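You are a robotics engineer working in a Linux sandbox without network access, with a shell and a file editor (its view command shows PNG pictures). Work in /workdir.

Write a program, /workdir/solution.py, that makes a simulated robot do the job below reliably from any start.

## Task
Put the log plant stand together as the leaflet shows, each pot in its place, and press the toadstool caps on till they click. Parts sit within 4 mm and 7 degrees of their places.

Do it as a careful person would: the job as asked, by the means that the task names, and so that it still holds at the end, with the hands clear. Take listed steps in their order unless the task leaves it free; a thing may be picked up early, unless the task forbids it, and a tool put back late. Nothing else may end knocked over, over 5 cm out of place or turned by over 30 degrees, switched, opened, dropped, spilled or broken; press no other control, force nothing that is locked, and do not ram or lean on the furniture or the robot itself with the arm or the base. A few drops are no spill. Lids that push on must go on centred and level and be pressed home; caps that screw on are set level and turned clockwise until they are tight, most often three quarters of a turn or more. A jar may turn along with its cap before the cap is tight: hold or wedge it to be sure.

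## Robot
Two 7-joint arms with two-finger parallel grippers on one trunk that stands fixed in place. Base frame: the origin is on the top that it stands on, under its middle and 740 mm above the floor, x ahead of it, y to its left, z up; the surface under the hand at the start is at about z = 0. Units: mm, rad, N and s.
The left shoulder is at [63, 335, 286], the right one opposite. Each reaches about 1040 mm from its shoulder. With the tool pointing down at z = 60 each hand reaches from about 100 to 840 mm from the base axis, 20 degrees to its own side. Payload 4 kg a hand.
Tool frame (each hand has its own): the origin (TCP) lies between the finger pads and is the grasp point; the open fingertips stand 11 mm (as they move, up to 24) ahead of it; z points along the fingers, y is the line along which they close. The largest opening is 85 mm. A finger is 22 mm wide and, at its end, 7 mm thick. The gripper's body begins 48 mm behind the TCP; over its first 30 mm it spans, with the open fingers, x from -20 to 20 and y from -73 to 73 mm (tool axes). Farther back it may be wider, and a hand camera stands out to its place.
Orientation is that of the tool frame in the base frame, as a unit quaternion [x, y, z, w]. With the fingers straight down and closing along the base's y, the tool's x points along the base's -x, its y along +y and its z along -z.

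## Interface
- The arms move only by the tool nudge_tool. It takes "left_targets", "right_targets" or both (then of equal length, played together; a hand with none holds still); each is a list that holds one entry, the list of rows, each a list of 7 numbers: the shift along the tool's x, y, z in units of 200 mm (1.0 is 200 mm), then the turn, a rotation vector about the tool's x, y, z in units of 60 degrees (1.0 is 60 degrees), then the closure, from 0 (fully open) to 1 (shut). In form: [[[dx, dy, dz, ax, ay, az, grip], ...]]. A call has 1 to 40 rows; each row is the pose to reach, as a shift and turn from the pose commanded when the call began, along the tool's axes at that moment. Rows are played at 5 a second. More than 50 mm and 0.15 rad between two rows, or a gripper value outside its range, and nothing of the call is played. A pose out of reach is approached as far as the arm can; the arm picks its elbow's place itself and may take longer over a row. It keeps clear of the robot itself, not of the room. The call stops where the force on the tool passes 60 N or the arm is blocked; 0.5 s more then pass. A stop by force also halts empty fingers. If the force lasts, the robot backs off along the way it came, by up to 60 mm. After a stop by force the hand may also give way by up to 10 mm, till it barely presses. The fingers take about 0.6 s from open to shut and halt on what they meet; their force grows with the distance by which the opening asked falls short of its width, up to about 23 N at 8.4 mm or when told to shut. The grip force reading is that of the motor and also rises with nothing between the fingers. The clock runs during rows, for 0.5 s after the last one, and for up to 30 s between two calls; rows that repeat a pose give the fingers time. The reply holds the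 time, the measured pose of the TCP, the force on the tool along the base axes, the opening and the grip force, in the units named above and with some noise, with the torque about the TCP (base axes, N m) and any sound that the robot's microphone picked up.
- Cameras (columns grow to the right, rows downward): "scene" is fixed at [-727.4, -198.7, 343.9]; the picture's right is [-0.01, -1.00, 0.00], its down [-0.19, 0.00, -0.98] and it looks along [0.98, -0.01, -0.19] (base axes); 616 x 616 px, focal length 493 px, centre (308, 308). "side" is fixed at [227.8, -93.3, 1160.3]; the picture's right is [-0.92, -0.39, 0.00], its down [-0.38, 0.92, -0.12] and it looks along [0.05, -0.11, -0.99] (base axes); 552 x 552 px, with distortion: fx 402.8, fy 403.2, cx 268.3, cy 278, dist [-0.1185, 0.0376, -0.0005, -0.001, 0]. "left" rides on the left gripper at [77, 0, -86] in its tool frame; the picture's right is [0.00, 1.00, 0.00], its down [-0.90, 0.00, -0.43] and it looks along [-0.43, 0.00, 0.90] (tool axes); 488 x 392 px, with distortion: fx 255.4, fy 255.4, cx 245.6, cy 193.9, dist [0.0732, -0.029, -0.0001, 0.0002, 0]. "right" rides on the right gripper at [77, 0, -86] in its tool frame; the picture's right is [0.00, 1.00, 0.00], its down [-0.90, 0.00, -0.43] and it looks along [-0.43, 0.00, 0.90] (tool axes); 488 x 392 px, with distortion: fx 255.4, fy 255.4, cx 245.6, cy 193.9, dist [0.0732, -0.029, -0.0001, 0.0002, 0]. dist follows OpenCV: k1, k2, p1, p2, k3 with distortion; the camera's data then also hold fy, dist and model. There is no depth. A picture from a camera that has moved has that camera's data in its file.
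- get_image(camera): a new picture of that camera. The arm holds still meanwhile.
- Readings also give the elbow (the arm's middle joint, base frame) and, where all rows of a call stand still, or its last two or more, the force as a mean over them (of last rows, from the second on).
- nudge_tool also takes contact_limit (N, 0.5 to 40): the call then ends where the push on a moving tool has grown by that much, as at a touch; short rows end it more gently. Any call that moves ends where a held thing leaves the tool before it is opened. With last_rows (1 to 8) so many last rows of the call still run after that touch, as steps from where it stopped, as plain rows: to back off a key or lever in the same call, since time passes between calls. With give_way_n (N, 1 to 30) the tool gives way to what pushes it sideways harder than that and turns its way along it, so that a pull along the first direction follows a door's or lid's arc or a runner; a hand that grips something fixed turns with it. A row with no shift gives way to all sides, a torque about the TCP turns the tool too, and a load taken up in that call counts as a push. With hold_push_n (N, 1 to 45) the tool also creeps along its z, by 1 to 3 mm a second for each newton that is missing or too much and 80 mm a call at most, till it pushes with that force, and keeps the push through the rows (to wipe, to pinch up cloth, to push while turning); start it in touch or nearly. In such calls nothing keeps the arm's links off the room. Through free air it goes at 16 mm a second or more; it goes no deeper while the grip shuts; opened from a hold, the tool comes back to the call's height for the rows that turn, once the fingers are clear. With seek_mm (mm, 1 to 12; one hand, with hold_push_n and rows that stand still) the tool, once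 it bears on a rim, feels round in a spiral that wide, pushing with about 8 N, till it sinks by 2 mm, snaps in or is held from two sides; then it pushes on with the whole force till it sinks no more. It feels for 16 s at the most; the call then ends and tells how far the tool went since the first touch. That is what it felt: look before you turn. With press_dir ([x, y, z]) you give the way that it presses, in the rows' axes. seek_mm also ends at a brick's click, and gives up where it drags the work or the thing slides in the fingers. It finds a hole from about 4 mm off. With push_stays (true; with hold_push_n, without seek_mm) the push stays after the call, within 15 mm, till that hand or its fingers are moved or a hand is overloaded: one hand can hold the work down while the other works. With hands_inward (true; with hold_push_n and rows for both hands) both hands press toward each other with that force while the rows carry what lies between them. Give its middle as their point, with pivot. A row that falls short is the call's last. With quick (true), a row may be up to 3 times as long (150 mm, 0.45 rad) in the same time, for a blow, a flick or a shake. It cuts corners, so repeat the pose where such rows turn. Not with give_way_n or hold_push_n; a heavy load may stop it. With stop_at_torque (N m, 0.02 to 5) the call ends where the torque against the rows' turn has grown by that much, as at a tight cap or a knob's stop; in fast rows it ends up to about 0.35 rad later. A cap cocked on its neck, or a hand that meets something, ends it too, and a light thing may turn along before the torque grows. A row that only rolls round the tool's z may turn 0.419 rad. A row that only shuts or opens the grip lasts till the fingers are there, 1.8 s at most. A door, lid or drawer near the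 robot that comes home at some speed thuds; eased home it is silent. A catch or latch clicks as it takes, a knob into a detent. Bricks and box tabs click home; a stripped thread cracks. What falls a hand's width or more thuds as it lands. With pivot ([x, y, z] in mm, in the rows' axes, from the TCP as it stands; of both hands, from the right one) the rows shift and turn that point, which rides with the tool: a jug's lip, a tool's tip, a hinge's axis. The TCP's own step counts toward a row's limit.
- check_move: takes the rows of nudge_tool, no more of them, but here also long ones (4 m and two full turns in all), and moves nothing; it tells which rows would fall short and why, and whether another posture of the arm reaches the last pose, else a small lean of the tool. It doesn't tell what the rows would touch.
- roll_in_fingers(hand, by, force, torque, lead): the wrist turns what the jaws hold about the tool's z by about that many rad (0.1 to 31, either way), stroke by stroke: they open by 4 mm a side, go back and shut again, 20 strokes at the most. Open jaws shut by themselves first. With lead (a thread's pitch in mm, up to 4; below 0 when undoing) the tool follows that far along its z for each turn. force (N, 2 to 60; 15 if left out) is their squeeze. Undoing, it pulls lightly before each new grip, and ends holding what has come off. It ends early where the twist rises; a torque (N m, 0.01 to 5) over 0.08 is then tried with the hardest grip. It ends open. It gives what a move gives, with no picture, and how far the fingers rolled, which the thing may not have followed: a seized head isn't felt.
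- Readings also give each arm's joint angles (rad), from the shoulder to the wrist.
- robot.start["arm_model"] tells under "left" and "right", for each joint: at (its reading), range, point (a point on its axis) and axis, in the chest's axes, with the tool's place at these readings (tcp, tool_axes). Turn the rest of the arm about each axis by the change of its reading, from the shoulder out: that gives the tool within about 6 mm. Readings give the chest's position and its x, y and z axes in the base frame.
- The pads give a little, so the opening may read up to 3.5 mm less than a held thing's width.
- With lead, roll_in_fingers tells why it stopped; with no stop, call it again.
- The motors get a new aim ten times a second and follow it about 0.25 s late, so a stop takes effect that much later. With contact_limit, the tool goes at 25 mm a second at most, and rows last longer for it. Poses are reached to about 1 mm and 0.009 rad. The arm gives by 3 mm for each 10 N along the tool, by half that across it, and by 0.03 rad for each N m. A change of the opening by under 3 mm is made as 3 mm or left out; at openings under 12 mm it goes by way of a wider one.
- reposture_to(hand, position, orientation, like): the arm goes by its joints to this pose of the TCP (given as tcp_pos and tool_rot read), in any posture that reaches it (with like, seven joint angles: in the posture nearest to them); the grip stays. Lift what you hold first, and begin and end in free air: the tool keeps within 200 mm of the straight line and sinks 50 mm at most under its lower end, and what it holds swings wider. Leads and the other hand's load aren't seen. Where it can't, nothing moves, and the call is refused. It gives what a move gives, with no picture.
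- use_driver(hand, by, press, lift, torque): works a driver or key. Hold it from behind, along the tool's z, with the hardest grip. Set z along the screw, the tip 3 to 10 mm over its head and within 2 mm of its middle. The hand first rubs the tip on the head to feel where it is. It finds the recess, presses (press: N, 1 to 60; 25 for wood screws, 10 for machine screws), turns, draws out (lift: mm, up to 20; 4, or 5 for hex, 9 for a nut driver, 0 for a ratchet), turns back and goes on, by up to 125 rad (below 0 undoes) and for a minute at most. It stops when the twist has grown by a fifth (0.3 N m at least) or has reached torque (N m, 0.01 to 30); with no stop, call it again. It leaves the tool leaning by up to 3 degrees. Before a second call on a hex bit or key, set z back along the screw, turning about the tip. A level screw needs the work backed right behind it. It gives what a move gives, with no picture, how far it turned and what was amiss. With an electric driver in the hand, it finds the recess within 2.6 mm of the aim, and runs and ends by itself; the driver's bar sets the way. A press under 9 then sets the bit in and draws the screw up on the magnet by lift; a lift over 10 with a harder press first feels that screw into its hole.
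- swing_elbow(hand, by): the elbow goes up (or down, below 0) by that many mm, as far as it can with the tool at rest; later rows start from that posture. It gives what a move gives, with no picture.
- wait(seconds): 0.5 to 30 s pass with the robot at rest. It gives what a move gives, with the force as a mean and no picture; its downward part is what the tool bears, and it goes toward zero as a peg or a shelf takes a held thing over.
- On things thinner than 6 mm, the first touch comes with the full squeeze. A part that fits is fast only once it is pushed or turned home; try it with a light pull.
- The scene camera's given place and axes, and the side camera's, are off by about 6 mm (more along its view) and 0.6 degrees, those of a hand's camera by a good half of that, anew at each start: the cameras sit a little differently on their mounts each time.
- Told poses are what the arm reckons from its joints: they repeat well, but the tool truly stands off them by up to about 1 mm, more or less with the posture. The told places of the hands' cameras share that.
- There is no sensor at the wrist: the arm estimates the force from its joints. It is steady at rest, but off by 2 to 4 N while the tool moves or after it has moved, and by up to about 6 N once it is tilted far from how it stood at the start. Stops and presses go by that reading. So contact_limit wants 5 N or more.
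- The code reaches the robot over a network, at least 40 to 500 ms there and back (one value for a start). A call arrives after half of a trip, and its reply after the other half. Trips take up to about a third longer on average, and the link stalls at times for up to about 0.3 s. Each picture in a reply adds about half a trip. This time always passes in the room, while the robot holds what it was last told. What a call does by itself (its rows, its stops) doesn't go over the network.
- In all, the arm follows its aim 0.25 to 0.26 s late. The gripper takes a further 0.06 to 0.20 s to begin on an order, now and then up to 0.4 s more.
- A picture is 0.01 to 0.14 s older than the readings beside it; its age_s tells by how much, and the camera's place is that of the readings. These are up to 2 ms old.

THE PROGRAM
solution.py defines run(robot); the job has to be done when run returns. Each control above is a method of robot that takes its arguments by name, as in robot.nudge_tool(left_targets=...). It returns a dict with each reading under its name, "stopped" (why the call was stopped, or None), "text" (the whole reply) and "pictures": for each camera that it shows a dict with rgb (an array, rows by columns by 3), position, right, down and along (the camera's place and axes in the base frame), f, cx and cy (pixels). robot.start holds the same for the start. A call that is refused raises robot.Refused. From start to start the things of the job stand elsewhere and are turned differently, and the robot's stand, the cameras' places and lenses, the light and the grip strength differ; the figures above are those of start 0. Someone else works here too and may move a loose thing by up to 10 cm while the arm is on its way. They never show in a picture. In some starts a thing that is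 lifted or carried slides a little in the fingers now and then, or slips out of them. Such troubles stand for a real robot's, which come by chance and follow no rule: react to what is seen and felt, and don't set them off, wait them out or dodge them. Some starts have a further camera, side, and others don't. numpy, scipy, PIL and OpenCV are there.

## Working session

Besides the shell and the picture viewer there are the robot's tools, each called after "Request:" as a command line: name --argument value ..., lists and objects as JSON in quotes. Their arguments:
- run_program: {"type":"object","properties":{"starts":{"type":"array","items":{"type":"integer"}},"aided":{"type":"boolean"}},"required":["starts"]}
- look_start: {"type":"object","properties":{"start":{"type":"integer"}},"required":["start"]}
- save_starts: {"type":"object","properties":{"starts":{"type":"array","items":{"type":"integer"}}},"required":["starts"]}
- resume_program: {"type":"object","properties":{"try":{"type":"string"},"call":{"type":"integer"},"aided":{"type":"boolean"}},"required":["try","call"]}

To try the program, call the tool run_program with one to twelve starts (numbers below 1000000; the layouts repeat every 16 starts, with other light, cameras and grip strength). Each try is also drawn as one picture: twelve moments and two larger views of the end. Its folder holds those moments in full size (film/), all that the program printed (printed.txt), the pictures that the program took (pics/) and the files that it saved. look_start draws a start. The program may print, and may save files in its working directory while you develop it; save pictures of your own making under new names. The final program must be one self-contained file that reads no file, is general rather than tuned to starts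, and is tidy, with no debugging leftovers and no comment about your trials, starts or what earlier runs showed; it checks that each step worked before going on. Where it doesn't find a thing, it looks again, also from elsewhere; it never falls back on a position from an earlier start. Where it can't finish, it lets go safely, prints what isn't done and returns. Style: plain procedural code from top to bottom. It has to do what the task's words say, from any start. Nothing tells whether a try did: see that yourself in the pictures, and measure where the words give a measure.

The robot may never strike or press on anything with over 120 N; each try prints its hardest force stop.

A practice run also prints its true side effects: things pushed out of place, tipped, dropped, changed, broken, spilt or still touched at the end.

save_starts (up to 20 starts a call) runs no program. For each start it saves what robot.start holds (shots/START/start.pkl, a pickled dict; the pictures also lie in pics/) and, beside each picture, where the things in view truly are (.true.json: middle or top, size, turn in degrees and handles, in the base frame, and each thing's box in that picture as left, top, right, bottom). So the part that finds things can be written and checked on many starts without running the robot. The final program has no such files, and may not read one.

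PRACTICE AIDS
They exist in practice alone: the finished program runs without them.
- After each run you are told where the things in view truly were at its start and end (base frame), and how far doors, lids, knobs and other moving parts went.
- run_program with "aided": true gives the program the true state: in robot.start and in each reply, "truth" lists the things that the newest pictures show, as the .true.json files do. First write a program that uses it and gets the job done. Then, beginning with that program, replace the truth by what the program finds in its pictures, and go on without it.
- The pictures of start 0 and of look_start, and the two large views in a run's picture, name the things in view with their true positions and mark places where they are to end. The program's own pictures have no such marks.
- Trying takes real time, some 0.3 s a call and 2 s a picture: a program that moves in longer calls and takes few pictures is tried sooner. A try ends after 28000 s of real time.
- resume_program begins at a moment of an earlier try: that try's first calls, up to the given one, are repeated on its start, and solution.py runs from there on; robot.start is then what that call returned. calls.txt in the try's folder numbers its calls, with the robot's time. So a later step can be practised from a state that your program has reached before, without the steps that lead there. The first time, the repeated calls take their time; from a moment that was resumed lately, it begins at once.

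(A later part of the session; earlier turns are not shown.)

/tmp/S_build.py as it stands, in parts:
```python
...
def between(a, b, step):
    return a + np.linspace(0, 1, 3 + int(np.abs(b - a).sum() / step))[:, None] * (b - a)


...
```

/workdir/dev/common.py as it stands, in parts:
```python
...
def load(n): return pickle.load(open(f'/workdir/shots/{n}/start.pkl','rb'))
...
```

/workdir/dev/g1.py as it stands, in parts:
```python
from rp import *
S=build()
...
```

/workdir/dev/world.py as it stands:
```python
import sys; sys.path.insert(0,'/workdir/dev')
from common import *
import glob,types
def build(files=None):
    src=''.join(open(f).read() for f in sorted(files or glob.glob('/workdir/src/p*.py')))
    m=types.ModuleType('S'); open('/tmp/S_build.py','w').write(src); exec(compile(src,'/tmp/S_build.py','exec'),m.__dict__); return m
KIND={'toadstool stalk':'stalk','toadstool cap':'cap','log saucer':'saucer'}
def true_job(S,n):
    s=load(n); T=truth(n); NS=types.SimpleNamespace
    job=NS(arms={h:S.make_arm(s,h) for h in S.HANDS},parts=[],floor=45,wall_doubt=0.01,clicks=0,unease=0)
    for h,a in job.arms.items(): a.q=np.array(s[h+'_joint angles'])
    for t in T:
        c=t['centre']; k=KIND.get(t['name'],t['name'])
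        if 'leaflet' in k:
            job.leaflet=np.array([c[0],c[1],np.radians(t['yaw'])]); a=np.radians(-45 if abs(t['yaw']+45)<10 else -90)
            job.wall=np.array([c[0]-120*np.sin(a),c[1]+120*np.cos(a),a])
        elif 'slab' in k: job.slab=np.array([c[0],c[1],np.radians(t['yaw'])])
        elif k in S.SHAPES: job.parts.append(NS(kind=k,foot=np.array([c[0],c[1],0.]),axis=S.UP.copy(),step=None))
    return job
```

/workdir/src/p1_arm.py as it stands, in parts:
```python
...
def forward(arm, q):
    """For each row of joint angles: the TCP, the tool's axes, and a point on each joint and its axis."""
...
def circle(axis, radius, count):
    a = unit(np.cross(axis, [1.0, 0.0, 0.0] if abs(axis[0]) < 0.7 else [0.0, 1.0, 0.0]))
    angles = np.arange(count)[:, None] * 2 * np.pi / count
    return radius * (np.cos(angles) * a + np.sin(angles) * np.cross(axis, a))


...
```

Request:
run_program --starts '[0,1,2,5,6,9,10,15]' --aided true

```text
start 0: the program ran to its end; ended at 750 s after 290 calls; force stops 0; side effects: none; picture: runs/014_start0/film.png
truly, at the start (base frame, mm): trunk slab middle [328.0, -155.0, 22.0], turned -45.0 degrees; tall log middle [344.0, 26.0, 60.0], turned -74.0 degrees; log saucer middle [295.0, -330.0, 11.0], turned -110.0 degrees; orange pot middle [537.0, -198.0, 25.0], turned 21.0 degrees; medium log middle [-6.0, 142.0, 42.0], turned 146.0 degrees; log saucer middle [404.0, -348.0, 11.0], turned -45.0 degrees; white pot middle [470.0, -549.0, 25.0], turned 44.0 degrees; short log middle [113.0, 184.0, 25.0], turned -134.0 degrees; log saucer middle [352.0, -474.0, 11.0], turned -14.0 degrees; blue pot middle [499.0, -297.0, 25.0], turned -47.0 degrees; toadstool stalk middle [285.0, 131.0, 22.0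], turned 140.0 degrees; toadstool stalk middle [456.0, -57.0, 22.0], turned 43.0 degrees; toadstool cap middle [278.0, 52.0, 10.0], turned 56.0 degrees; toadstool cap middle [201.0, -1.0, 10.0], turned -153.0 degrees; plant stand leaflet middle [570.0, 23.0, 133.0], turned -45.0 degrees
truly, at the end (base frame, mm): trunk slab middle [328.0, -155.0, 22.0], turned -45.0 degrees; tall log middle [344.0, 26.0, 60.0], turned -74.0 degrees; log saucer middle [295.0, -330.0, 11.0], turned -110.0 degrees; orange pot middle [537.0, -198.0, 25.0], turned 21.0 degrees; medium log middle [-6.0, 142.0, 42.0], turned 146.0 degrees; log saucer middle [404.0, -348.0, 11.0], turned -45.0 degrees; white pot middle [470.0, -549.0, 25.0], turned 44.0 degrees; short log middle [113.0, 184.0, 25.0], turned -134.0 degrees; log saucer middle [352.0, -474.0, 11.0], turned -14.0 degrees; blue pot middle [499.0, -297.0, 25.0], turned -47.0 degrees; toadstool stalk middle [285.0, 131.0, 22.0], turned 140.0 degrees; toadstool stalk middle [456.0, -57.0, 22.0], turned 43.0 degrees; toadstool cap middle [278.0, 52.0, 10.0], turned 56.0 degrees; toadstool cap middle [201.0, -1.0, 10.0], turned -153.0 degrees; plant stand leaflet middle [570.0, 23.0, 133.0], turned -45.0 degrees; small cork ring middle [-205.0, 311.0, 8.0], turned -45.0 degrees

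start 1: the program ran to its end; ended at 755 s after 276 calls; force stops 0; side effects: none; picture: runs/014_start1/film.png
truly, at the start (base frame, mm): trunk slab middle [322.0, -192.0, 22.0], turned -90.0 degrees; tall log middle [142.0, -97.0, 60.0], turned -47.0 degrees; log saucer middle [174.0, -324.0, 11.0], turned 79.0 degrees; orange pot middle [340.0, -400.0, 25.0], turned 70.0 degrees; medium log middle [73.0, -133.0, 42.0], turned -102.0 degrees; log saucer middle [84.0, -521.0, 11.0], turned -117.0 degrees; white pot middle [173.0, -434.0, 25.0], turned 158.0 degrees; short log middle [237.0, -3.0, 25.0], turned -48.0 degrees; log saucer middle [352.0, -529.0, 11.0], turned -73.0 degrees; blue pot middle [479.0, -116.0, 25.0], turned 122.0 degrees; toadstool stalk middle [497.0, -194.0, 22.0], turned -76.0 degrees; toadstool stalk middle [168.0, -157.0, 22.0], turned -11.0 degrees; toadstool cap middle [287.0, 206.0, 10.0], turned 177.0 degrees; toadstool cap middle [518.0, 20.0, 10.0], turned 98.0 degrees; plant stand leaflet middle [625.0, -235.0, 133.0], turned -91.0 degrees
truly, at the end (base frame, mm): trunk slab middle [322.0, -192.0, 22.0], turned -90.0 degrees; tall log middle [142.0, -97.0, 60.0], turned -47.0 degrees; log saucer middle [174.0, -324.0, 11.0], turned 79.0 degrees; orange pot middle [340.0, -400.0, 25.0], turned 70.0 degrees; medium log middle [73.0, -133.0, 42.0], turned -102.0 degrees; log saucer middle [84.0, -521.0, 11.0], turned -117.0 degrees; white pot middle [173.0, -434.0, 25.0], turned 158.0 degrees; short log middle [237.0, -3.0, 25.0], turned -48.0 degrees; log saucer middle [352.0, -529.0, 11.0], turned -73.0 degrees; blue pot middle [479.0, -116.0, 25.0], turned 122.0 degrees; toadstool stalk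 middle [497.0, -194.0, 22.0], turned -76.0 degrees; toadstool stalk middle [168.0, -157.0, 22.0], turned -11.0 degrees; toadstool cap middle [287.0, 206.0, 10.0], turned 177.0 degrees; toadstool cap middle [518.0, 20.0, 10.0], turned 98.0 degrees; medium cork ring middle [275.0, 345.0, 8.0], turned -90.0 degrees; two-way hub middle [380.0, 365.0, 10.0], turned -90.0 degrees

start 2: the program ran to its end; ended at 760 s after 305 calls; force stops 0; side effects: none; picture: runs/014_start2/film.png
truly, at the start (base frame, mm): trunk slab middle [299.0, -151.0, 22.0], turned -42.0 degrees; tall log middle [180.0, 169.0, 60.0], turned 109.0 degrees; log saucer middle [299.0, -392.0, 11.0], turned -98.0 degrees; orange pot middle [614.0, -148.0, 25.0], turned 164.0 degrees; medium log middle [78.0, 203.0, 42.0], turned -113.0 degrees; log saucer middle [479.0, -237.0, 11.0], turned -132.0 degrees; white pot middle [725.0, -217.0, 25.0], turned -168.0 degrees; short log middle [55.0, 74.0, 25.0], turned -157.0 degrees; log saucer middle [461.0, -389.0, 11.0], turned -99.0 degrees; blue pot middle [609.0, -368.0, 25.0], turned 151.0 degrees; toadstool stalk middle [183.0, 40.0, 22.0], turned -47.0 degrees; toadstool stalk middle [451.0, -70.0, 22.0], turned -138.0 degrees; toadstool cap middle [221.0, -315.0, 10.0], turned -88.0 degrees; toadstool cap middle [116.0, -188.0, 10.0], turned 138.0 degrees; plant stand leaflet middle [472.0, 123.0, 133.0], turned -44.0 degrees
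truly, at the end (base frame, mm): trunk slab middle [299.0, -151.0, 22.0], turned -42.0 degrees; tall log middle [180.0, 169.0, 60.0], turned 109.0 degrees; log saucer middle [299.0, -392.0, 11.0], turned -98.0 degrees; orange pot middle [614.0, -148.0, 25.0], turned 164.0 degrees; medium log middle [78.0, 203.0, 42.0], turned -113.0 degrees; log saucer middle [479.0, -237.0, 11.0], turned -132.0 degrees; white pot middle [725.0, -217.0, 25.0], turned -168.0 degrees; short log middle [55.0, 74.0, 25.0], turned -157.0 degrees; log saucer middle [461.0, -389.0, 11.0], turned -99.0 degrees; blue pot middle [609.0, -368.0, 25.0], turned 151.0 degrees; toadstool stalk middle [183.0, 40.0, 22.0], turned -47.0 degrees; toadstool stalk middle [451.0, -70.0, 22.0], turned -138.0 degrees; toadstool cap middle [221.0, -315.0, 10.0], turned -88.0 degrees; toadstool cap middle [116.0, -188.0, 10.0], turned 138.0 degrees

start 5: the program ran to its end; ended at 751 s after 289 calls; force stops 0; side effects: none; picture: runs/014_start5/film.png
truly, at the start (base frame, mm): trunk slab middle [222.0, -190.0, 22.0], turned -45.0 degrees; tall log middle [110.0, -33.0, 60.0], turned -109.0 degrees; log saucer middle [274.0, -404.0, 11.0], turned -168.0 degrees; orange pot middle [431.0, -291.0, 25.0], turned 162.0 degrees; medium log middle [62.0, -236.0, 42.0], turned -28.0 degrees; log saucer middle [355.0, -342.0, 11.0], turned 98.0 degrees; white pot middle [630.0, -290.0, 25.0], turned 108.0 degrees; short log middle [167.0, 64.0, 25.0], turned -153.0 degrees; log saucer middle [520.0, -480.0, 11.0], turned 62.0 degrees; blue pot middle [528.0, -310.0, 25.0], turned -163.0 degrees; toadstool stalk middle [176.0, -346.0, 22.0], turned 19.0 degrees; toadstool stalk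 middle [358.0, -128.0, 22.0], turned -87.0 degrees; toadstool cap middle [48.0, 80.0, 10.0], turned 123.0 degrees; toadstool cap middle [119.0, 193.0, 10.0], turned 91.0 degrees; plant stand leaflet middle [420.0, 32.0, 133.0], turned -46.0 degrees
truly, at the end (base frame, mm): trunk slab middle [222.0, -190.0, 22.0], turned -45.0 degrees; tall log middle [110.0, -33.0, 60.0], turned -109.0 degrees; log saucer middle [274.0, -404.0, 11.0], turned -168.0 degrees; orange pot middle [431.0, -291.0, 25.0], turned 162.0 degrees; medium log middle [62.0, -236.0, 42.0], turned -28.0 degrees; log saucer middle [355.0, -342.0, 11.0], turned 98.0 degrees; white pot middle [630.0, -290.0, 25.0], turned 108.0 degrees; short log middle [167.0, 64.0, 25.0], turned -153.0 degrees; log saucer middle [520.0, -480.0, 11.0], turned 62.0 degrees; blue pot middle [528.0, -310.0, 25.0], turned -163.0 degrees; toadstool stalk middle [176.0, -346.0, 22.0], turned 19.0 degrees; toadstool stalk middle [358.0, -128.0, 22.0], turned -87.0 degrees; toadstool cap middle [48.0, 80.0, 10.0], turned 123.0 degrees; toadstool cap middle [119.0, 193.0, 10.0], turned 91.0 degrees; four-way hub middle [-209.0, 343.0, 10.0], turned -45.0 degrees

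start 6: the program ran to its end; ended at 751 s after 271 calls; force stops 1, the hardest at 69 N; side effects: none; picture: runs/014_start6/film.png
truly, at the start (base frame, mm): trunk slab middle [289.0, -276.0, 22.0], turned -139.0 degrees; tall log middle [239.0, -119.0, 60.0], turned -68.0 degrees; log saucer middle [465.0, -376.0, 11.0], turned 7.0 degrees; orange pot middle [509.0, -283.0, 25.0], turned -147.0 degrees; medium log middle [214.0, 53.0, 42.0], turned -41.0 degrees; log saucer middle [345.0, -489.0, 11.0], turned 173.0 degrees; white pot middle [248.0, -578.0, 25.0], turned -169.0 degrees; short log middle [67.0, -89.0, 25.0], turned -42.0 degrees; log saucer middle [589.0, -585.0, 11.0], turned 111.0 degrees; blue pot middle [576.0, -395.0, 25.0], turned -97.0 degrees; toadstool stalk middle [183.0, -28.0, 22.0], turned 40.0 degrees; toadstool stalk middle [344.0, -85.0, 22.0], turned 88.0 degrees; toadstool cap middle [93.0, 143.0, 10.0], turned -176.0 degrees; toadstool cap middle [146.0, -181.0, 10.0], turned -99.0 degrees; plant stand leaflet middle [505.0, -47.0, 133.0], turned -45.0 degrees
truly, at the end (base frame, mm): trunk slab middle [289.0, -276.0, 22.0], turned -139.0 degrees; tall log middle [239.0, -119.0, 60.0], turned -68.0 degrees; log saucer middle [465.0, -376.0, 11.0], turned 7.0 degrees; orange pot middle [509.0, -283.0, 25.0], turned -147.0 degrees; medium log middle [214.0, 53.0, 42.0], turned -41.0 degrees; log saucer middle [345.0, -489.0, 11.0], turned 173.0 degrees; white pot middle [248.0, -578.0, 25.0], turned -169.0 degrees; short log middle [67.0, -89.0, 25.0], turned -42.0 degrees; log saucer middle [589.0, -585.0, 11.0], turned 111.0 degrees; blue pot middle [576.0, -395.0, 25.0], turned -97.0 degrees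; toadstool stalk middle [183.0, -28.0, 22.0], turned 40.0 degrees; toadstool stalk middle [344.0, -85.0, 22.0], turned 88.0 degrees; toadstool cap middle [93.0, 143.0, 10.0], turned -176.0 degrees; toadstool cap middle [146.0, -181.0, 10.0], turned -99.0 degrees

start 9: the program ran to its end; ended at 755 s after 308 calls; force stops 0; side effects: none; picture: runs/014_start9/film.png
truly, at the start (base frame, mm): trunk slab middle [348.0, -196.0, 22.0], turned -51.0 degrees; tall log middle [264.0, 61.0, 60.0], turned 132.0 degrees; log saucer middle [260.0, -413.0, 11.0], turned 54.0 degrees; orange pot middle [485.0, -357.0, 25.0], turned 180.0 degrees; medium log middle [98.0, 71.0, 42.0], turned -11.0 degrees; log saucer middle [529.0, -462.0, 11.0], turned 141.0 degrees; white pot middle [711.0, -423.0, 25.0], turned 61.0 degrees; short log middle [42.0, -130.0, 25.0], turned -154.0 degrees; log saucer middle [623.0, -582.0, 11.0], turned 179.0 degrees; blue pot middle [515.0, -272.0, 25.0], turned 28.0 degrees; toadstool stalk middle [191.0, -29.0, 22.0], turned 74.0 degrees; toadstool stalk middle [123.0, -76.0, 22.0], turned 62.0 degrees; toadstool cap middle [155.0, -218.0, 10.0], turned 7.0 degrees; toadstool cap middle [178.0, -94.0, 10.0], turned -126.0 degrees; plant stand leaflet middle [505.0, -47.0, 133.0], turned -45.0 degrees
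truly, at the end (base frame, mm): trunk slab middle [348.0, -196.0, 22.0], turned -51.0 degrees; tall log middle [264.0, 61.0, 60.0], turned 132.0 degrees; log saucer middle [260.0, -413.0, 11.0], turned 54.0 degrees; orange pot middle [485.0, -357.0, 25.0], turned 180.0 degrees; medium log middle [98.0, 71.0, 42.0], turned -11.0 degrees; log saucer middle [529.0, -462.0, 11.0], turned 141.0 degrees; white pot middle [711.0, -423.0, 25.0], turned 61.0 degrees; short log middle [42.0, -130.0, 25.0], turned -154.0 degrees; log saucer middle [623.0, -582.0, 11.0], turned 179.0 degrees; blue pot middle [515.0, -272.0, 25.0], turned 28.0 degrees; toadstool stalk middle [191.0, -29.0, 22.0], turned 74.0 degrees; toadstool stalk middle [123.0, -76.0, 22.0], turned 62.0 degrees; toadstool cap middle [155.0, -218.0, 10.0], turned 7.0 degrees; toadstool cap middle [178.0, -94.0, 10.0], turned -126.0 degrees; plant stand leaflet middle [505.0, -47.0, 133.0], turned -45.0 degrees

start 10: the program ran to its end; ended at 753 s after 283 calls; force stops 0; side effects: none; picture: runs/014_start10/film.png
truly, at the start (base frame, mm): trunk slab middle [322.0, -292.0, 22.0], turned -90.0 degrees; tall log middle [474.0, -190.0, 60.0], turned 8.0 degrees; log saucer middle [465.0, -319.0, 11.0], turned 26.0 degrees; orange pot middle [391.0, -475.0, 25.0], turned -146.0 degrees; medium log middle [169.0, -138.0, 42.0], turned 2.0 degrees; log saucer middle [475.0, -633.0, 11.0], turned -179.0 degrees; white pot middle [177.0, -320.0, 25.0], turned -135.0 degrees; short log middle [256.0, -17.0, 25.0], turned 51.0 degrees; log saucer middle [268.0, -661.0, 11.0], turned -98.0 degrees; blue pot middle [304.0, -751.0, 25.0], turned 131.0 degrees; toadstool stalk middle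 [236.0, -142.0, 22.0], turned 155.0 degrees; toadstool stalk middle [470.0, -101.0, 22.0], turned -17.0 degrees; toadstool cap middle [400.0, -3.0, 10.0], turned 136.0 degrees; toadstool cap middle [387.0, -128.0, 10.0], turned -17.0 degrees; plant stand leaflet middle [624.0, -290.0, 133.0], turned -90.0 degrees
truly, at the end (base frame, mm): trunk slab middle [322.0, -292.0, 22.0], turned -90.0 degrees; tall log middle [474.0, -190.0, 60.0], turned 8.0 degrees; log saucer middle [465.0, -319.0, 11.0], turned 26.0 degrees; orange pot middle [391.0, -475.0, 25.0], turned -146.0 degrees; medium log middle [169.0, -138.0, 42.0], turned 2.0 degrees; log saucer middle [475.0, -633.0, 11.0], turned -179.0 degrees; white pot middle [177.0, -320.0, 25.0], turned -135.0 degrees; short log middle [256.0, -17.0, 25.0], turned 51.0 degrees; log saucer middle [268.0, -661.0, 11.0], turned -98.0 degrees; blue pot middle [304.0, -751.0, 25.0], turned 131.0 degrees; toadstool stalk middle [236.0, -142.0, 22.0], turned 155.0 degrees; toadstool stalk middle [470.0, -101.0, 22.0], turned -17.0 degrees; toadstool cap middle [400.0, -3.0, 10.0], turned 136.0 degrees; toadstool cap middle [387.0, -128.0, 10.0], turned -17.0 degrees

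start 15: the program ran to its end; ended at 766 s after 325 calls; force stops 0; side effects: none; picture: runs/014_start15/film.png
truly, at the start (base frame, mm): trunk slab middle [248.0, -240.0, 22.0], turned 38.0 degrees; tall log middle [210.0, -18.0, 60.0], turned -174.0 degrees; log saucer middle [258.0, -479.0, 11.0], turned -9.0 degrees; orange pot middle [583.0, -475.0, 25.0], turned -16.0 degrees; medium log middle [84.0, 121.0, 42.0], turned 69.0 degrees; log saucer middle [621.0, -260.0, 11.0], turned 40.0 degrees; white pot middle [162.0, -397.0, 25.0], turned 118.0 degrees; short log middle [210.0, 133.0, 25.0], turned 97.0 degrees; log saucer middle [514.0, -415.0, 11.0], turned -48.0 degrees; blue pot middle [589.0, -363.0, 25.0], turned 88.0 degrees; toadstool stalk middle [-21.0, -144.0, 22.0], turned -113.0 degrees; toadstool stalk middle [121.0, 44.0, 22.0], turned -118.0 degrees; toadstool cap middle [101.0, -160.0, 10.0], turned -165.0 degrees; toadstool cap middle [308.0, -59.0, 10.0], turned -114.0 degrees; plant stand leaflet middle [477.0, -10.0, 133.0], turned -44.0 degrees
truly, at the end (base frame, mm): trunk slab middle [248.0, -240.0, 22.0], turned 38.0 degrees; tall log middle [210.0, -18.0, 60.0], turned -174.0 degrees; log saucer middle [258.0, -479.0, 11.0], turned -9.0 degrees; orange pot middle [583.0, -475.0, 25.0], turned -16.0 degrees; medium log middle [84.0, 121.0, 42.0], turned 69.0 degrees; log saucer middle [621.0, -260.0, 11.0], turned 40.0 degrees; white pot middle [162.0, -397.0, 25.0], turned 118.0 degrees; short log middle [210.0, 133.0, 25.0], turned 97.0 degrees; log saucer middle [514.0, -415.0, 11.0], turned -48.0 degrees; blue pot middle [589.0, -363.0, 25.0], turned 88.0 degrees; toadstool stalk middle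 [-21.0, -144.0, 22.0], turned -113.0 degrees; toadstool stalk middle [121.0, 44.0, 22.0], turned -118.0 degrees; toadstool cap middle [101.0, -160.0, 10.0], turned -165.0 degrees; toadstool cap middle [308.0, -59.0, 10.0], turned -114.0 degrees; plant stand leaflet middle [477.0, -10.0, 133.0], turned -44.0 degrees
```

```bash
cd /workdir/dev; cat > r1.py <<'E'
from rp import *
S=build()
R=[]
for run in sorted(glob.glob('/workdir/runs/01[4-9]_*')+glob.glob('/workdir/runs/02*')):
    if not os.path.exists(run+'/rep.pkl'): continue
    n=int(run.split('start')[1])%16
    job=true_job(S,n)
    for a in job.arms.values(): a.gap=85
    for r in pickle.load(open(run+'/rep.pkl','rb')):
        r['run']=run.split('/')[-1]; r['arm']=job.arms[r['hand']]; r['job']=job
        for k in('like','q0','q1','other'): r[k]=None if r[k] is None else np.array(r[k])
        r['dq']=9 if r['q1'] is None else np.abs(r['q1']-r['like']).max()
        R.append(r)
if __name__=='__main__':
    print(len(R),np.histogram([r['dq'] for r in R],[0,.05,.1,.2,.3,.5,1,4,10])[0])
    for r in R:
        if r['dq']>0.3 or r['why']:
            q=S.between(r['q0'],r['like'],0.1); tcp=S.forward(r['arm'],q)[0]
            print(r['run'][4:],r['n'],r['hand'][0],'q0',r['q0'].round(2),'like',r['like'].round(2),'d',None if r['q1'] is None else (r['q1']-r['like']).round(1),'sink %.0f'%(min(tcp[0,2],tcp[-1,2])-tcp[:,2].min()),'z %.0f'%tcp[-1,2],(r['why'] or '')[:12])
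E
sed -i 's/^from rp import \*/from rp import *\nimport os/' r1.py; python r1.py
```

```text
2323 [1579  530  126   16   18   15   20   19]
start0 7 r q0 [-0.88  0.06 -0.57  1.77 -1.16  0.31 -0.72] like [-1.21 -0.02 -1.03  1.86 -1.45 -0.06 -0.17] d [ 0.4 -0.   0.4  0.   0.  -0.  -0. ] sink 0 z 539 
start0 197 l q0 [-2.38 -0.59  1.01  0.93  1.11  1.21 -0.97] like [-2.29 -0.88  0.44  0.77  1.54  0.97 -1.22] d [-0.2  0.1  0.3  0.  -0.5 -0.2  0.1] sink 0 z 939 
start0 198 l q0 [-2.47 -0.79  0.78  0.78  1.06  0.77 -1.14] like [-2.2  -1.16 -0.13  0.62  1.97  0.73 -1.47] d None sink 0 z 901 it found no 
start0 214 l q0 [-1.17 -0.47  1.15  1.64  0.78  0.53  0.06] like [-0.63 -0.77  1.16  1.73  0.75 -0.08  0.12] d [-0.   0.1  0.  -0.   0.4 -0.1 -0.4] sink 0 z 722 
start0 215 l q0 [-0.67 -0.72  1.2   1.73  1.14 -0.15 -0.32] like [-0.1  -1.07  1.17  1.81  0.7  -0.69  0.19] d None sink 0 z 804 it found no 
start0 276 r q0 [-1.71 -0.93 -1.04  1.42  1.88 -1.32  2.45] like [-1.91 -1.11 -0.45  1.25  1.47 -0.92  2.33] d [ 0.2  0.1 -0.3 -0.   0.3  0.3 -0. ] sink 0 z 828 
start0 277 r q0 [-1.73 -1.   -0.71  1.24  1.78 -0.66  2.31] like [-2.1  -1.28  0.11  1.07  1.09 -0.5   2.19] d [-0.6  0.6  1.6  0.  -0.9 -0.7 -1.2] sink 0 z 978 
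start0 278 r q0 [-2.71 -0.69  1.67  1.1   0.15 -1.18  1.02] like [-2.1  -1.27  0.24  0.96  1.23 -0.1   2.3 ] d [-0.4  0.5  1.5  0.  -0.6 -0.8 -1.1] sink 0 z 993 
start1 167 r q0 [-1.71 -0.5  -0.12  1.52 -1.3   0.05 -1.64] like [-2.24 -0.86 -0.16  1.67 -1.66 -0.49 -1.57] d [ 1.4  0.3 -0.2  0.   0.8 -1.2  0.4] sink 0 z 966 
start10 48 l q0 [-2.6  -0.65  0.58  2.1   0.09 -1.16  1.42] like [-2.75 -0.86  0.61  1.99  0.59 -1.23  1.46] d [ 0.7  1.2  2.3 -0.  -0.6 -0.5 -1.6] sink 0 z 968 
start10 49 l q0 [-2.08  0.37  2.9   1.98 -0.06 -1.74 -0.17] like [-2.79 -0.91  0.88  1.81  1.07 -1.28  1.5 ] d [ 0.1  1.   1.5 -0.  -1.1 -0.8 -1.3] sink 108 z 951 
start10 50 l q0 [-2.68  0.13  2.43  1.8  -0.07 -2.05  0.21] like [-2.84 -0.97  1.15  1.62  1.55 -1.33  1.53] d [-0.1  0.3  0.3  0.  -0.3 -0.4 -0.1] sink 0 z 884 
start10 51 l q0 [-2.97 -0.64  1.49  1.62  1.23 -1.77  1.44] like [-2.89 -1.02  1.41  1.44  2.02 -1.37  1.57] d [ 0.   0.3  0.5 -0.  -0.4 -0.4  0.1] sink 0 z 754 
start10 89 r q0 [-1.59 -0.79 -0.23  2.24  0.26 -0.14  0.3 ] like [-1.78 -0.99 -0.32  2.4   0.25 -0.71  0.83] d [ 0.2  0.1 -0.  -0.  -0.3  0.   0.4] sink 0 z 760 
start10 93 r q0 [-2.79 -1.15  0.79  2.05 -0.52  0.83 -0.24] like [-2.68 -1.18  0.93  1.5  -0.93  0.85 -0.04] d [-0.2  0.5  0.7  0.  -0.7  0.7  0.2] sink 0 z 847 
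start10 94 r q0 [-2.92 -0.65  1.61  1.51 -1.67  1.58  0.16] like [-2.56 -1.23  1.06  0.96 -1.32  0.84  0.14] d [ 3.2  2.  -1.9 -0.1 -1.   0.6 -0.2] sink 0 z 916 
start10 134 r q0 [ 0.8   0.16 -1.81  1.77  2.38 -1.73 -0.81] like [ 0.96  0.62 -2.16  1.99  1.78 -1.82 -0.73] d None sink 0 z 712 it found no 
start10 149 r q0 [-1.75 -0.67  0.    1.56 -0.01  1.44  0.3 ] like [-2.04 -1.09  0.22  1.48  0.19  1.39 -0.3 ] d [-0.7  0.3  0.5  0.  -0.8  0.2  0.8] sink 0 z 692 
start10 150 r q0 [-2.73 -0.8   0.74  1.5  -0.64  1.59  0.52] like [-2.27 -1.5   0.44  1.4   0.43  1.33 -0.94] d None sink 0 z 640 it found no 
start10 224 l q0 [ 0.39  0.3  -2.05  1.88  1.78 -1.8  -1.22] like [ 0.05  0.6  -2.22  2.11  1.28 -1.96 -1.26] d [ 3.  -1.2  3.   0.  -0.1 -0.  -0. ] sink 0 z 810 
start10 251 r q0 [ 1.53 -0.68 -0.22  1.83  0.47  1.31 -0.27] like [ 2.04 -1.03  0.01  1.86  0.57  1.38 -1.  ] d [-0.9  0.1  0.3  0.  -0.9 -0.2  1.1] sink 0 z 561 
start10 266 r q0 [ 0.73  0.78 -2.2   2.06 -0.64  1.4  -1.31] like [ 0.09  1.14 -1.52  2.05 -1.29  1.2  -2.04] d None sink 0 z 599 it found no 
start15 72 l q0 [-0.14 -0.68 -1.8   1.24 -2.58 -0.97  0.82] like [ 0.31 -0.99 -1.64  1.05 -2.68 -1.31  0.6 ] d [-0.1  0.1 -0.4  0.   0.3 -0.1 -0.2] sink 0 z 572 
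start15 114 r q0 [0.22 0.04 0.28 2.18 0.11 0.92 1.17] like [0.27 0.   0.84 2.27 0.52 0.95 1.03] d [-0.3  0.  -0.3 -0.  -0.   0.  -0. ] sink 0 z 220 
start15 115 r q0 [-0.05  0.01  0.52  2.27  0.52  0.96  1.02] like [ 0.16 -0.01  1.24  2.4   0.93  0.94  0.9 ] d [-0.5  0.  -0.5 -0.  -0.  -0.  -0. ] sink 0 z 238 
start15 136 l q0 [ 0.64 -0.33 -0.71  1.36  0.85  1.48 -0.41] like [ 0.73 -0.65 -0.68  1.35  0.79  1.49 -0.11] d [ 0.6  0.3 -0.1 -0.   0.5  0.5 -0.3] sink 0 z 766 
start15 154 l q0 [ 1.3  -0.05 -0.5   1.88  0.2   1.35  1.53] like [ 1.61 -0.02  0.    1.64  0.    1.52  2.06] d [-0.4  0.  -0.4 -0.  -0.  -0.   0. ] sink 0 z 382 
start15 224 r q0 [ 1.68 -0.37 -1.69  2.26 -2.17 -1.57  1.54] like [ 1.22 -0.78 -1.54  2.27 -1.82 -1.68  1.04] d None sink 0 z 620 it found no 
start15 245 r q0 [ 0.78 -0.06  0.62  1.56  0.29  1.41  0.17] like [ 0.38  0.02  0.29  1.58  0.26  1.36 -0.47] d [ 0.3 -0.   0.3  0.  -0.  -0.   0. ] sink 0 z 402 
start15 255 r q0 [-0.3   0.04  0.21  1.79  0.07  1.26 -2.12] like [-0.76  0.02  0.    1.88 -0.    1.24 -2.64] d [ 0.3 -0.   0.3  0.  -0.  -0.   0. ] sink 0 z 294 
start15 288 l q0 [-1.66 -1.11 -1.16  1.82 -2.    1.57  1.83] like [-1.73 -1.24 -0.64  1.63 -1.96  1.59  1.71] d [ 0.2  0.2 -0.3 -0.   0.3 -0.4  0.1] sink 0 z 525 
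start15 289 l q0 [-1.51 -1.03 -0.92  1.62 -1.71  1.22  1.81] like [-1.8  -1.36 -0.12  1.43 -1.92  1.61  1.58] d None sink 0 z 644 it found no 
start15 315 l q0 [ 0.28 -0.96 -0.11  1.18 -0.36  1.15 -0.66] like [ 0.35 -1.11 -0.4   1.04 -0.37  0.65 -0.79] d None sink 0 z 978 it found no 
start2 86 l q0 [-1.81 -0.8   0.04  1.47 -0.06  1.77  0.55] like [-2.21 -1.01  0.31  0.92  0.08  1.85  0.47] d [ 2.8  1.7 -2.3 -0.  -0.8  0.2  0.6] sink 0 z 747 
start2 167 r q0 [ 0.67 -1.13 -0.99  1.47 -0.37  1.55  0.86] like [ 0.42 -1.36 -0.56  1.97  0.05  1.39  0.84] d [ 0.4  0.3 -0.4 -0.   0.3  0.1 -0.6] sink 0 z 472 
start2 168 r q0 [ 0.79 -1.02 -0.94  1.96  0.39  1.53  0.2 ] like [ 0.28 -1.45 -0.32  2.45  0.65  1.14  0.63] d [ 0.5  0.3 -0.4 -0.   0.1  0.5 -0.6] sink 0 z 432 
start2 193 r q0 [ 0.06 -0.34  0.12  1.21 -0.56  1.12 -0.49] like [-0.28 -0.85  0.4   1.34 -0.62  0.99  0.16] d [-1.2  0.5  0.4  0.  -1.3  1.   0.3] sink 0 z 908 
start2 210 l q0 [ 1.   -0.81 -0.78  2.08  0.98 -0.67 -2.52] like [ 1.01 -1.06 -0.64  2.13  0.39 -0.48 -2.97] d [ 0.3  0.2 -0.1 -0.  -0.8 -0.   1. ] sink 0 z 755 
start2 211 l q0 [ 1.3  -0.84 -0.78  2.13 -0.37 -0.48 -2.01] like [ 0.78 -1.12 -0.34  2.12  0.19 -0.01 -2.85] d [ 0.8  0.4 -0.3  0.  -0.7 -0.8  1.1] sink 0 z 779 stopped (lef
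start2 214 l q0 [ 1.62 -0.75 -0.67  2.13 -0.55 -0.79 -1.73] like [ 1.37 -0.21 -0.46  2.02 -0.1  -0.97 -1.19] d None sink 0 z 814 it found no 
start2 276 l q0 [ 1.14 -0.28 -1.19  1.87  0.09  0.29  0.6 ] like [ 1.08 -0.74 -1.14  1.44  0.23  0.6   0.15] d [ 1.5  0.9  0.2  0.  -1.6 -2.2  2.4] sink 0 z 709 
start2 277 l q0 [ 2.58  0.19 -0.92  1.44 -1.41 -1.55  2.59] like [ 1.03 -1.2  -1.09  1.    0.38  0.91 -0.31] d None sink 0 z 767 it found no 
start2 285 l q0 [ 1.36 -0.41 -0.79  1.17 -0.46  0.82  2.23] like [ 1.11 -0.74 -0.56  1.05 -0.25  1.25  1.91] d [ 0.5  0.3 -0.5 -0.   0.9  0.1 -0.5] sink 0 z 820 
start2 286 l q0 [ 1.57 -0.46 -1.03  1.04  0.67  1.36  1.38] like [ 0.9  -1.06 -0.34  0.93  0.02  1.68  1.56] d [-2.7  1.7  2.1  0.   1.1  0.4 -0.6] sink 0 z 789 
start5 121 l q0 [ 0.76 -0.77 -1.16  1.12 -0.37  1.84 -1.55] like [ 0.71 -1.01 -0.77  0.97 -0.42  1.96 -0.92] d [ 0.1  0.2 -0.4 -0.   0.3 -0.1 -0.3] sink 0 z 565 
start5 151 r q0 [-2.66 -0.87  0.35  2.06  1.54  1.64 -0.87] like [-2.71 -0.91 -0.29  2.45  2.07  1.59 -0.52] d None sink 0 z 750 it found no 
start5 182 l q0 [-2.4  -0.24  0.94  1.18 -0.37  1.6  -1.5 ] like [-2.41 -0.76  0.5   0.86 -0.52  1.62 -1.73] d [-0.4  0.2  0.5  0.  -0.7  0.3  0.3] sink 0 z 880 
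start5 183 l q0 [-2.8  -0.55  1.02  0.87 -1.25  1.95 -1.47] like [-2.44 -0.89  1.02  0.74 -0.37  1.42 -1.98] d None sink 0 z 865 it found no 
start5 219 l q0 [-0.19 -0.8  -1.08  0.46 -0.92  1.52 -1.47] like [-0.36 -1.   -0.63  0.5  -1.21  1.16 -0.83] d [ 0.1  0.1 -0.7 -0.   0.8 -0.2 -0.2] sink 0 z 760 
start5 220 l q0 [-0.27 -0.86 -1.33  0.49 -0.38  1.   -1.  ] like [-0.54 -1.2  -0.18  0.55 -1.5   0.8  -0.19] d None sink 0 z 825 it found no 
start5 244 l q0 [-1.24 -0.53 -0.98  0.47 -1.02  1.37  0.94] like [-1.76 -0.84 -0.58  0.13 -1.12  1.13  0.92] d None sink 0 z 854 it found no 
start5 253 r q0 [ 0.26  0.31 -2.14  1.73  2.21 -1.25  2.04] like [-0.09  0.95 -2.51  2.04  1.59 -0.95  2.11] d [-0.8 -0.4  0.1 -0.  -0.3 -0.9 -0.2] sink 0 z 813 
start6 59 l q0 [ 0.59 -0.55 -1.11  1.31 -0.5   1.78  0.1 ] like [ 0.65 -0.73 -0.4   1.19 -0.65  1.95 -0.22] d [ 0.5  0.2 -0.2 -0.   0.4 -0.2 -0.4] sink 0 z 615 
start6 123 r q0 [-0.02 -0.04 -2.42  2.05 -1.61  1.43  1.66] like [-0.08  0.13 -2.58  2.45 -2.27  1.32  1.65] d None sink 0 z 587 it found no 
start6 207 l q0 [ 0.46 -0.54 -1.21  1.36  0.7   1.98 -2.36] like [ 0.11 -0.84 -0.36  1.06  0.72  1.87 -1.84] d [-1.2  0.2  1.2  0.  -1.6  0.1  1.2] sink 0 z 767 
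start6 209 l q0 [-0.13 -0.98  0.36  0.76  0.86  1.89 -1.52] like [-0.24 -0.88  0.87  0.93  1.05  1.82 -1.67] d [-0.1  0.1  0.3  0.  -0.3 -0.2  0.1] sink 0 z 563 
start6 226 l q0 [-0.65 -0.9   1.46  1.76  1.94  0.48 -1.97] like [-0.66 -1.13  0.93  1.9   2.15  0.14 -1.86] d [-0.3  0.4  0.3  0.  -0.8 -0.7  0.5] sink 0 z 697 
start6 227 l q0 [-0.96 -0.71  1.27  1.91  1.31 -0.52 -1.34] like [-0.68 -1.36  0.4   2.04  2.37 -0.21 -1.76] d [-1.1  0.8  0.6  0.  -1.  -1.6  0.4] sink 0 z 807 
start6 228 l q0 [-1.75 -0.55  1.02  2.05  1.33 -1.76 -1.31] like [-0.53 -1.22 -0.06  2.07  2.31 -0.84 -1.69] d [-0.8  0.4  0.7 -0.  -0.7 -0.6  0.2] sink 0 z 646 stopped (lef
start6 262 l q0 [ 0.68 -0.66 -1.2   1.27  2.77 -1.61  2.13] like [ 0.51 -0.93 -0.63  1.11  2.79 -1.58  2.21] d [ 0.4  0.6 -1.1 -0.  -1.9  3.4 -4. ] sink 0 z 671 
start6 263 l q0 [ 0.87 -0.32 -1.75  1.11  0.85  1.78 -1.78] like [ 0.85 -0.82  0.03  1.77  2.36 -1.23  1.57] d [ 0.6  0.4 -1.3 -0.5 -1.5  2.9 -1.8] sink 0 z 649 stopped (lef
start9 5 l q0 [ 0.79  0.03 -0.29  0.96  0.35  1.35  2.22] like [ 0.68 -0.59 -0.7   0.98  0.75  1.15  2.1 ] d [ 0.5  0.3 -0.4 -0.   0.8  0.4 -0.2] sink 0 z 964 
start9 6 l q0 [ 1.13 -0.31 -1.09  0.97  1.53  1.56  1.9 ] like [ 0.78 -0.9  -1.03  0.87  0.54  1.21  2.09] d [ 0.1  0.1 -0.3 -0.   0.4  0.1 -0.2] sink 0 z 886 
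start9 86 r q0 [ 2.24 -0.37 -1.47  0.47  0.58 -1.9   0.21] like [ 2.06 -0.16 -1.88  1.02  0.79 -1.93 -0.12] d None sink 0 z 940 it found no 
start9 120 l q0 [ 0.82  0.66 -0.51  1.44  2.58 -1.69 -0.96] like [ 1.2   0.99 -1.18  0.93  2.22 -1.56 -1.14] d [ 0.1 -0.2  0.6  0.  -0.4 -0.2  0.1] sink 0 z 622 
start9 121 l q0 [ 1.34  0.83 -0.61  0.94  1.78 -1.81 -1.03] like [ 1.58  1.32 -1.86  0.42  1.87 -1.43 -1.31] d None sink 0 z 808 it found no 
start9 212 r q0 [ 0.24 -1.07 -1.36  1.53  2.76 -1.45 -1.64] like [ 0.54 -1.35 -0.98  1.47  2.9  -1.57 -2.1 ] d [ 0.1  0.3 -0.4 -0.  -2.8  3.1  2.7] sink 0 z 436 
start9 213 r q0 [ 0.65 -1.06 -1.39  1.47  0.13  1.53  0.63] like [ 0.3  -1.31 -0.6   1.66  2.97 -1.57 -2.4 ] d [ 0.4  0.5 -0.6 -0.  -2.6  3.2  2.3] sink 0 z 503 
start9 222 r q0 [ 0.26 -0.66 -0.14  1.55  2.48 -1.4  -2.65] like [ 0.59 -1.16 -0.24  1.63  2.39 -1.57 -2.79] d [ 0.9  0.5 -0.7 -0.  -2.   2.9  1.9] sink 0 z 575 
start9 240 r q0 [ 0.57 -0.17 -1.86  1.94  2.24 -1.82 -2.24] like [ 0.58  0.1  -2.06  2.45  1.76 -1.96 -1.86] d None sink 0 z 550 it found no 
start9 250 l q0 [ 0.1  -0.57 -0.19  1.33 -0.15  1.83  0.41] like [-0.5  -0.82  0.18  1.03 -0.3   1.9   0.73] d [ 0.8  0.1 -0.7 -0.   0.9  0.1 -0.8] sink 0 z 733 
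start9 291 r q0 [ 0.39  0.67  0.92  1.55  1.47 -1.71  0.49] like [ 0.13  0.75  0.82  1.73  0.86 -1.72  0.83] d None sink 0 z 449 it found no 
```

```bash
cd /workdir/dev; cat > r2.py <<'E'
from r1 import *
for r in R:
    sg=np.array([1,1 if r['hand']=='left' else -1,1])
    tcp,tool,P,_=S.forward(r['arm'],r['like']); r['el']=P[0,3]*sg; r['wr']=P[0,5]*sg; r['tcp']=tcp[0]*sg
    if r['q1'] is not None:
        P1=S.forward(r['arm'],r['q1'])[2]; r['el1']=P1[0,3]*sg; r['del']=np.linalg.norm(r['el1']-r['el'])
    else: r['el1']=None; r['del']=999
if __name__=='__main__':
    im=np.full((900,1800,3),255,np.uint8)
    def px(p,k): return (int(450-(p[1]-330)),int(450-p[0])) if k==0 else (int(1350+p[0]),int(850-p[2]))
    for k in(0,1):
        for r in sorted(R,key=lambda r:r['del']):
            c=(180,180,180) if r['del']<25 else (0,160,255) if r['del']<60 else (0,0,255) if r['del']<999 else (255,0,0)
            cv2.circle(im,px(r['el'],k),2 if r['del']<25 else 4,c,-1)
            if 40<r['del']<999: cv2.line(im,px(r['el'],k),px(r['el1'],k),c,1)
        cv2.circle(im,px([0,0,0],k),8,(0,0,0),2); cv2.circle(im,px([63,335,286],k),8,(0,128,0),2)
    cv2.imwrite('/workdir/view/v.png',im)
    for r in sorted(R,key=lambda r:r['el'][0]):
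        if r['del']>45: print(r['run'][4:],r['n'],r['hand'][0],'el',r['el'].round(),'->',None if r['el1'] is None else r['el1'].round(),'wr',r['wr'].round(),'tcp',r['tcp'].round())
E
python r2.py
```

```text
start2 168 r el [-340.  452.  333.] -> [-202.  612.  457.] wr [-107.  312.  491.] tcp [173. 428. 432.]
start9 213 r el [-326.  458.  393.] -> [-165.  537.  575.] wr [-292.  256.  631.] tcp [-33. 145. 503.]
start2 167 r el [-313.  506.  371.] -> [-188.  592.  503.] wr [-224.  290.  582.] tcp [ 55. 217. 472.]
start0 215 l el [-306.  304.  493.] -> None wr [-206.  593.  567.] tcp [-196.  791.  804.]
start15 315 l el [-293.  464.  471.] -> None wr [-361.  371.  764.] tcp [-296.  158.  978.]
start9 212 r el [-290.  548.  372.] -> [-230.  562.  484.] wr [-420.  319.  544.] tcp [-212.  116.  436.]
start6 228 l el [-284.  136.  431.] -> [-22.  45. 585.] wr [-69. 235. 637.] tcp [240. 209. 646.]
start5 220 l el [-280.  132.  436.] -> None wr [-427.    3.  682.] tcp [-418. -271.  825.]
start5 219 l el [-276.  210.  509.] -> [-254.  253.  555.] wr [-399.   62.  758.] tcp [-358. -245.  760.]
start2 166 r el [-276.  552.  409.] -> [-236.  574.  459.] wr [-366.  340.  622.] tcp [-243.  127.  433.]
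start15 72 l el [-274.  450.  513.] -> [-244.  425.  561.] wr [-494.  235.  579.] tcp [-342.  -34.  572.]
start6 227 l el [-263.   77.  376.] -> [ 91. 118. 648.] wr [-178.  278.  602.] tcp [-39. 463. 807.]
start9 222 r el [-259.  549.  451.] -> [ 55. 579. 625.] wr [-189.  406.  723.] tcp [-150.  137.  575.]
start6 209 l el [-254.  261.  557.] -> [-213.  238.  592.] wr [-337.  434.  806.] tcp [-371.  622.  563.]
start6 207 l el [-253.  371.  563.] -> [-69. 111. 621.] wr [-209.  263.  856.] tcp [ 49. 409. 767.]
start2 193 r el [-244.  249.  565.] -> [ 37. 186. 681.] wr [-147.  396.  825.] tcp [150. 423. 908.]
start6 226 l el [-243.  103.  469.] -> [-103.  115.  609.] wr [-253.  392.  593.] tcp [-308.  678.  697.]
start6 262 l el [-231.  502.  536.] -> [-21. 445. 683.] wr [-295.  341.  798.] tcp [-172.   87.  671.]
start9 250 l el [-211.  188.  575.] -> [-201.  409.  607.] wr [-174.  255.  880.] tcp [ 92. 314. 733.]
start5 121 l el [-207.  570.  505.] -> [-144.  573.  563.] wr [-369.  465.  753.] tcp [-283.  234.  565.]
start2 211 l el [-207.  600.  467.] -> [ 80. 617. 592.] wr [-91. 353. 622.] tcp [ 27. 113. 779.]
start6 206 l el [-196.  430.  604.] -> [-133.  437.  644.] wr [-214.  153.  752.] tcp [ 66. 163. 622.]
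start9 6 l el [-171.  570.  543.] -> [-130.  557.  586.] wr [-377.  480.  763.] tcp [-291.  210.  886.]
start2 286 l el [-164.  623.  489.] -> [ -1. 584. 616.] wr [-265.  606.  786.] tcp [-111.  338.  789.]
start15 49 l el [-161.  450.  623.] -> [-99. 470. 649.] wr [-122.  203.  813.] tcp [147. 172. 964.]
start6 59 l el [-161.  506.  597.] -> [-31. 536. 641.] wr [-138.  339.  863.] tcp [-146.  154.  615.]
start5 239 l el [-161.  538.  578.] -> [-85. 546. 617.] wr [-223.  362.  831.] tcp [-108.  145.  642.]
start6 263 l el [-140.  564.  573.] -> [ 41. 513. 664.] wr [ 33. 374. 754.] tcp [ 21.  83. 649.]
start2 277 l el [-136.  672.  433.] -> None wr [-400.  647.  603.] tcp [-496.  404.  767.]
start2 210 l el [-129.  646.  490.] -> [-18. 637. 563.] wr [-137.  347.  589.] tcp [-255.  114.  755.]
start15 136 l el [-127.  507.  619.] -> [ 25. 482. 677.] wr [-151.  262.  814.] tcp [140. 168. 766.]
start9 5 l el [-119.  485.  633.] -> [ 11. 456. 684.] wr [-179.  309.  887.] tcp [ 56. 123. 964.]
start6 229 l el [-76.  66. 583.] -> [-17.  80. 616.] wr [-140.  370.  632.] tcp [149. 432. 721.]
start2 276 l el [-68. 588. 593.] -> [  2. 284. 700.] wr [-291.  398.  707.] tcp [-402.  109.  709.]
start2 285 l el [-62. 591. 593.] -> [ 67. 520. 661.] wr [-169.  469.  862.] tcp [-221.  167.  820.]
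start15 224 r el [-33. 616. 581.] -> None wr [-210.  399.  438.] tcp [-49. 207. 620.]
start2 214 l el [ 48. 418. 697.] -> None wr [-26. 124. 614.] tcp [ -78. -106.  814.]
start15 159 r el [ 49. 335. 707.] -> [-18. 237. 689.] wr [-237.  461.  678.] tcp [-48. 609. 482.]
start9 121 l el [ 71. -76. 395.] -> None wr [ -52. -343.  508.] tcp [ -65. -269.  808.]
start9 240 r el [100. 321. 705.] -> None wr [-99. 243. 474.] tcp [-126.  542.  550.]
start9 86 r el [107. 389. 700.] -> None wr [-65. 607. 847.] tcp [230. 626. 940.]
start6 123 r el [111. 351. 703.] -> None wr [-84. 235. 486.] tcp [-369.  303.  587.]
start5 244 l el [112.  18. 564.] -> None wr [ 179. -184.  795.] tcp [ 479. -231.  854.]
start15 288 l el [117. -66. 418.] -> [ 30. -33. 496.] wr [290.  61. 647.] tcp [544. -68. 525.]
start10 89 r el [126. -15. 517.] -> [ 40.  -3. 542.] wr [135. 296. 556.] tcp [236. 506. 760.]
start5 176 r el [126. 579. 618.] -> [ 82. 573. 629.] wr [181. 318. 785.] tcp [ 63.  89. 613.]
start2 126 r el [145. 279. 695.] -> [ 72. 334. 707.] wr [-35. 158. 467.] tcp [264. 158. 387.]
start15 289 l el [147. -73. 371.] -> None wr [184. -42. 682.] tcp [488. -91. 644.]
start15 200 r el [165. 485. 663.] -> [136. 445. 684.] wr [374. 260. 593.] tcp [428. 520. 433.]
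start0 276 r el [182. -29. 469.] -> [109. -22. 511.] wr [300.  44. 751.] tcp [596.  92. 828.]
start9 120 l el [196.   9. 521.] -> [136.  33. 573.] wr [  52. -269.  549.] tcp [-216. -132.  622.]
start10 134 r el [209. 142. 632.] -> None wr [-103.  180.  622.] tcp [ -2. 459. 712.]
start10 149 r el [222.  -5. 482.] -> [331. 203. 581.] wr [113.  73. 767.] tcp [-84. 299. 692.]
start10 251 r el [228. 649. 504.] -> [-84. 624. 551.] wr [118. 442. 714.] tcp [165. 178. 561.]
start1 167 r el [255.  75. 558.] -> [-98. 161. 638.] wr [159. 285. 772.] tcp [-56. 394. 966.]
start0 278 r el [258. -20. 410.] -> [287. 161. 598.] wr [ 260. -133.  704.] tcp [ 289. -239.  993.]
start0 277 r el [260. -20. 407.] -> [293. 210. 615.] wr [273. -87. 714.] tcp [ 427. -135.  978.]
start0 197 l el [267.  84. 558.] -> [288. 139. 584.] wr [229.  -7. 856.] tcp [  72. -260.  939.]
start2 86 l el [268.  41. 510.] -> [301. 192. 602.] wr [232. -30. 814.] tcp [ 10. 174. 747.]
start5 182 l el [269. 135. 594.] -> [260. 251. 647.] wr [186.  63. 888.] tcp [ -3. 308. 880.]
start0 198 l el [282.  14. 454.] -> None wr [400. -99. 722.] tcp [ 360. -348.  901.]
start5 183 l el [302. 113. 554.] -> None wr [270. -91. 790.] tcp [-25. -36. 865.]
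start10 150 r el [325.   5. 318.] -> None wr [ 249. -102.  604.] tcp [-44.  -8. 640.]
start10 48 l el [348. 202. 565.] -> [-31. 456. 677.] wr [ 53. 153. 661.] tcp [ 33. 185. 968.]
start9 291 r el [348. 301. 591.] -> None wr [501. 506. 408.] tcp [734. 306. 449.]
start5 151 r el [359. 184. 543.] -> None wr [107. 372. 544.] tcp [-21. 180. 750.]
start10 49 l el [367. 210. 548.] -> [ -1. 342. 702.] wr [118.  54. 660.] tcp [ 70. 149. 951.]
start10 50 l el [384. 219. 530.] -> [302. 277. 626.] wr [214. -25. 631.] tcp [ 67.  78. 884.]
start10 94 r el [386. 107. 430.] -> [299. 156. 585.] wr [ 373. -147.  615.] tcp [ 313. -185.  916.]
start5 253 r el [398. 378. 533.] -> [190. 510. 644.] wr [164. 196. 638.] tcp [-76. 285. 813.]
start10 51 l el [401. 229. 511.] -> [319. 242. 606.] wr [329. -69. 579.] tcp [ 77. -38. 754.]
start10 93 r el [404. 151. 449.] -> [300. 264. 625.] wr [247. -47. 636.] tcp [ 25.  -4. 847.]
start10 266 r el [440. 307. 465.] -> None wr [287.  41. 400.] tcp [ 56. -15. 599.]
start9 79 r el [441. 487. 373.] -> [452. 435. 398.] wr [268. 547. 629.] tcp [463. 779. 565.]
```

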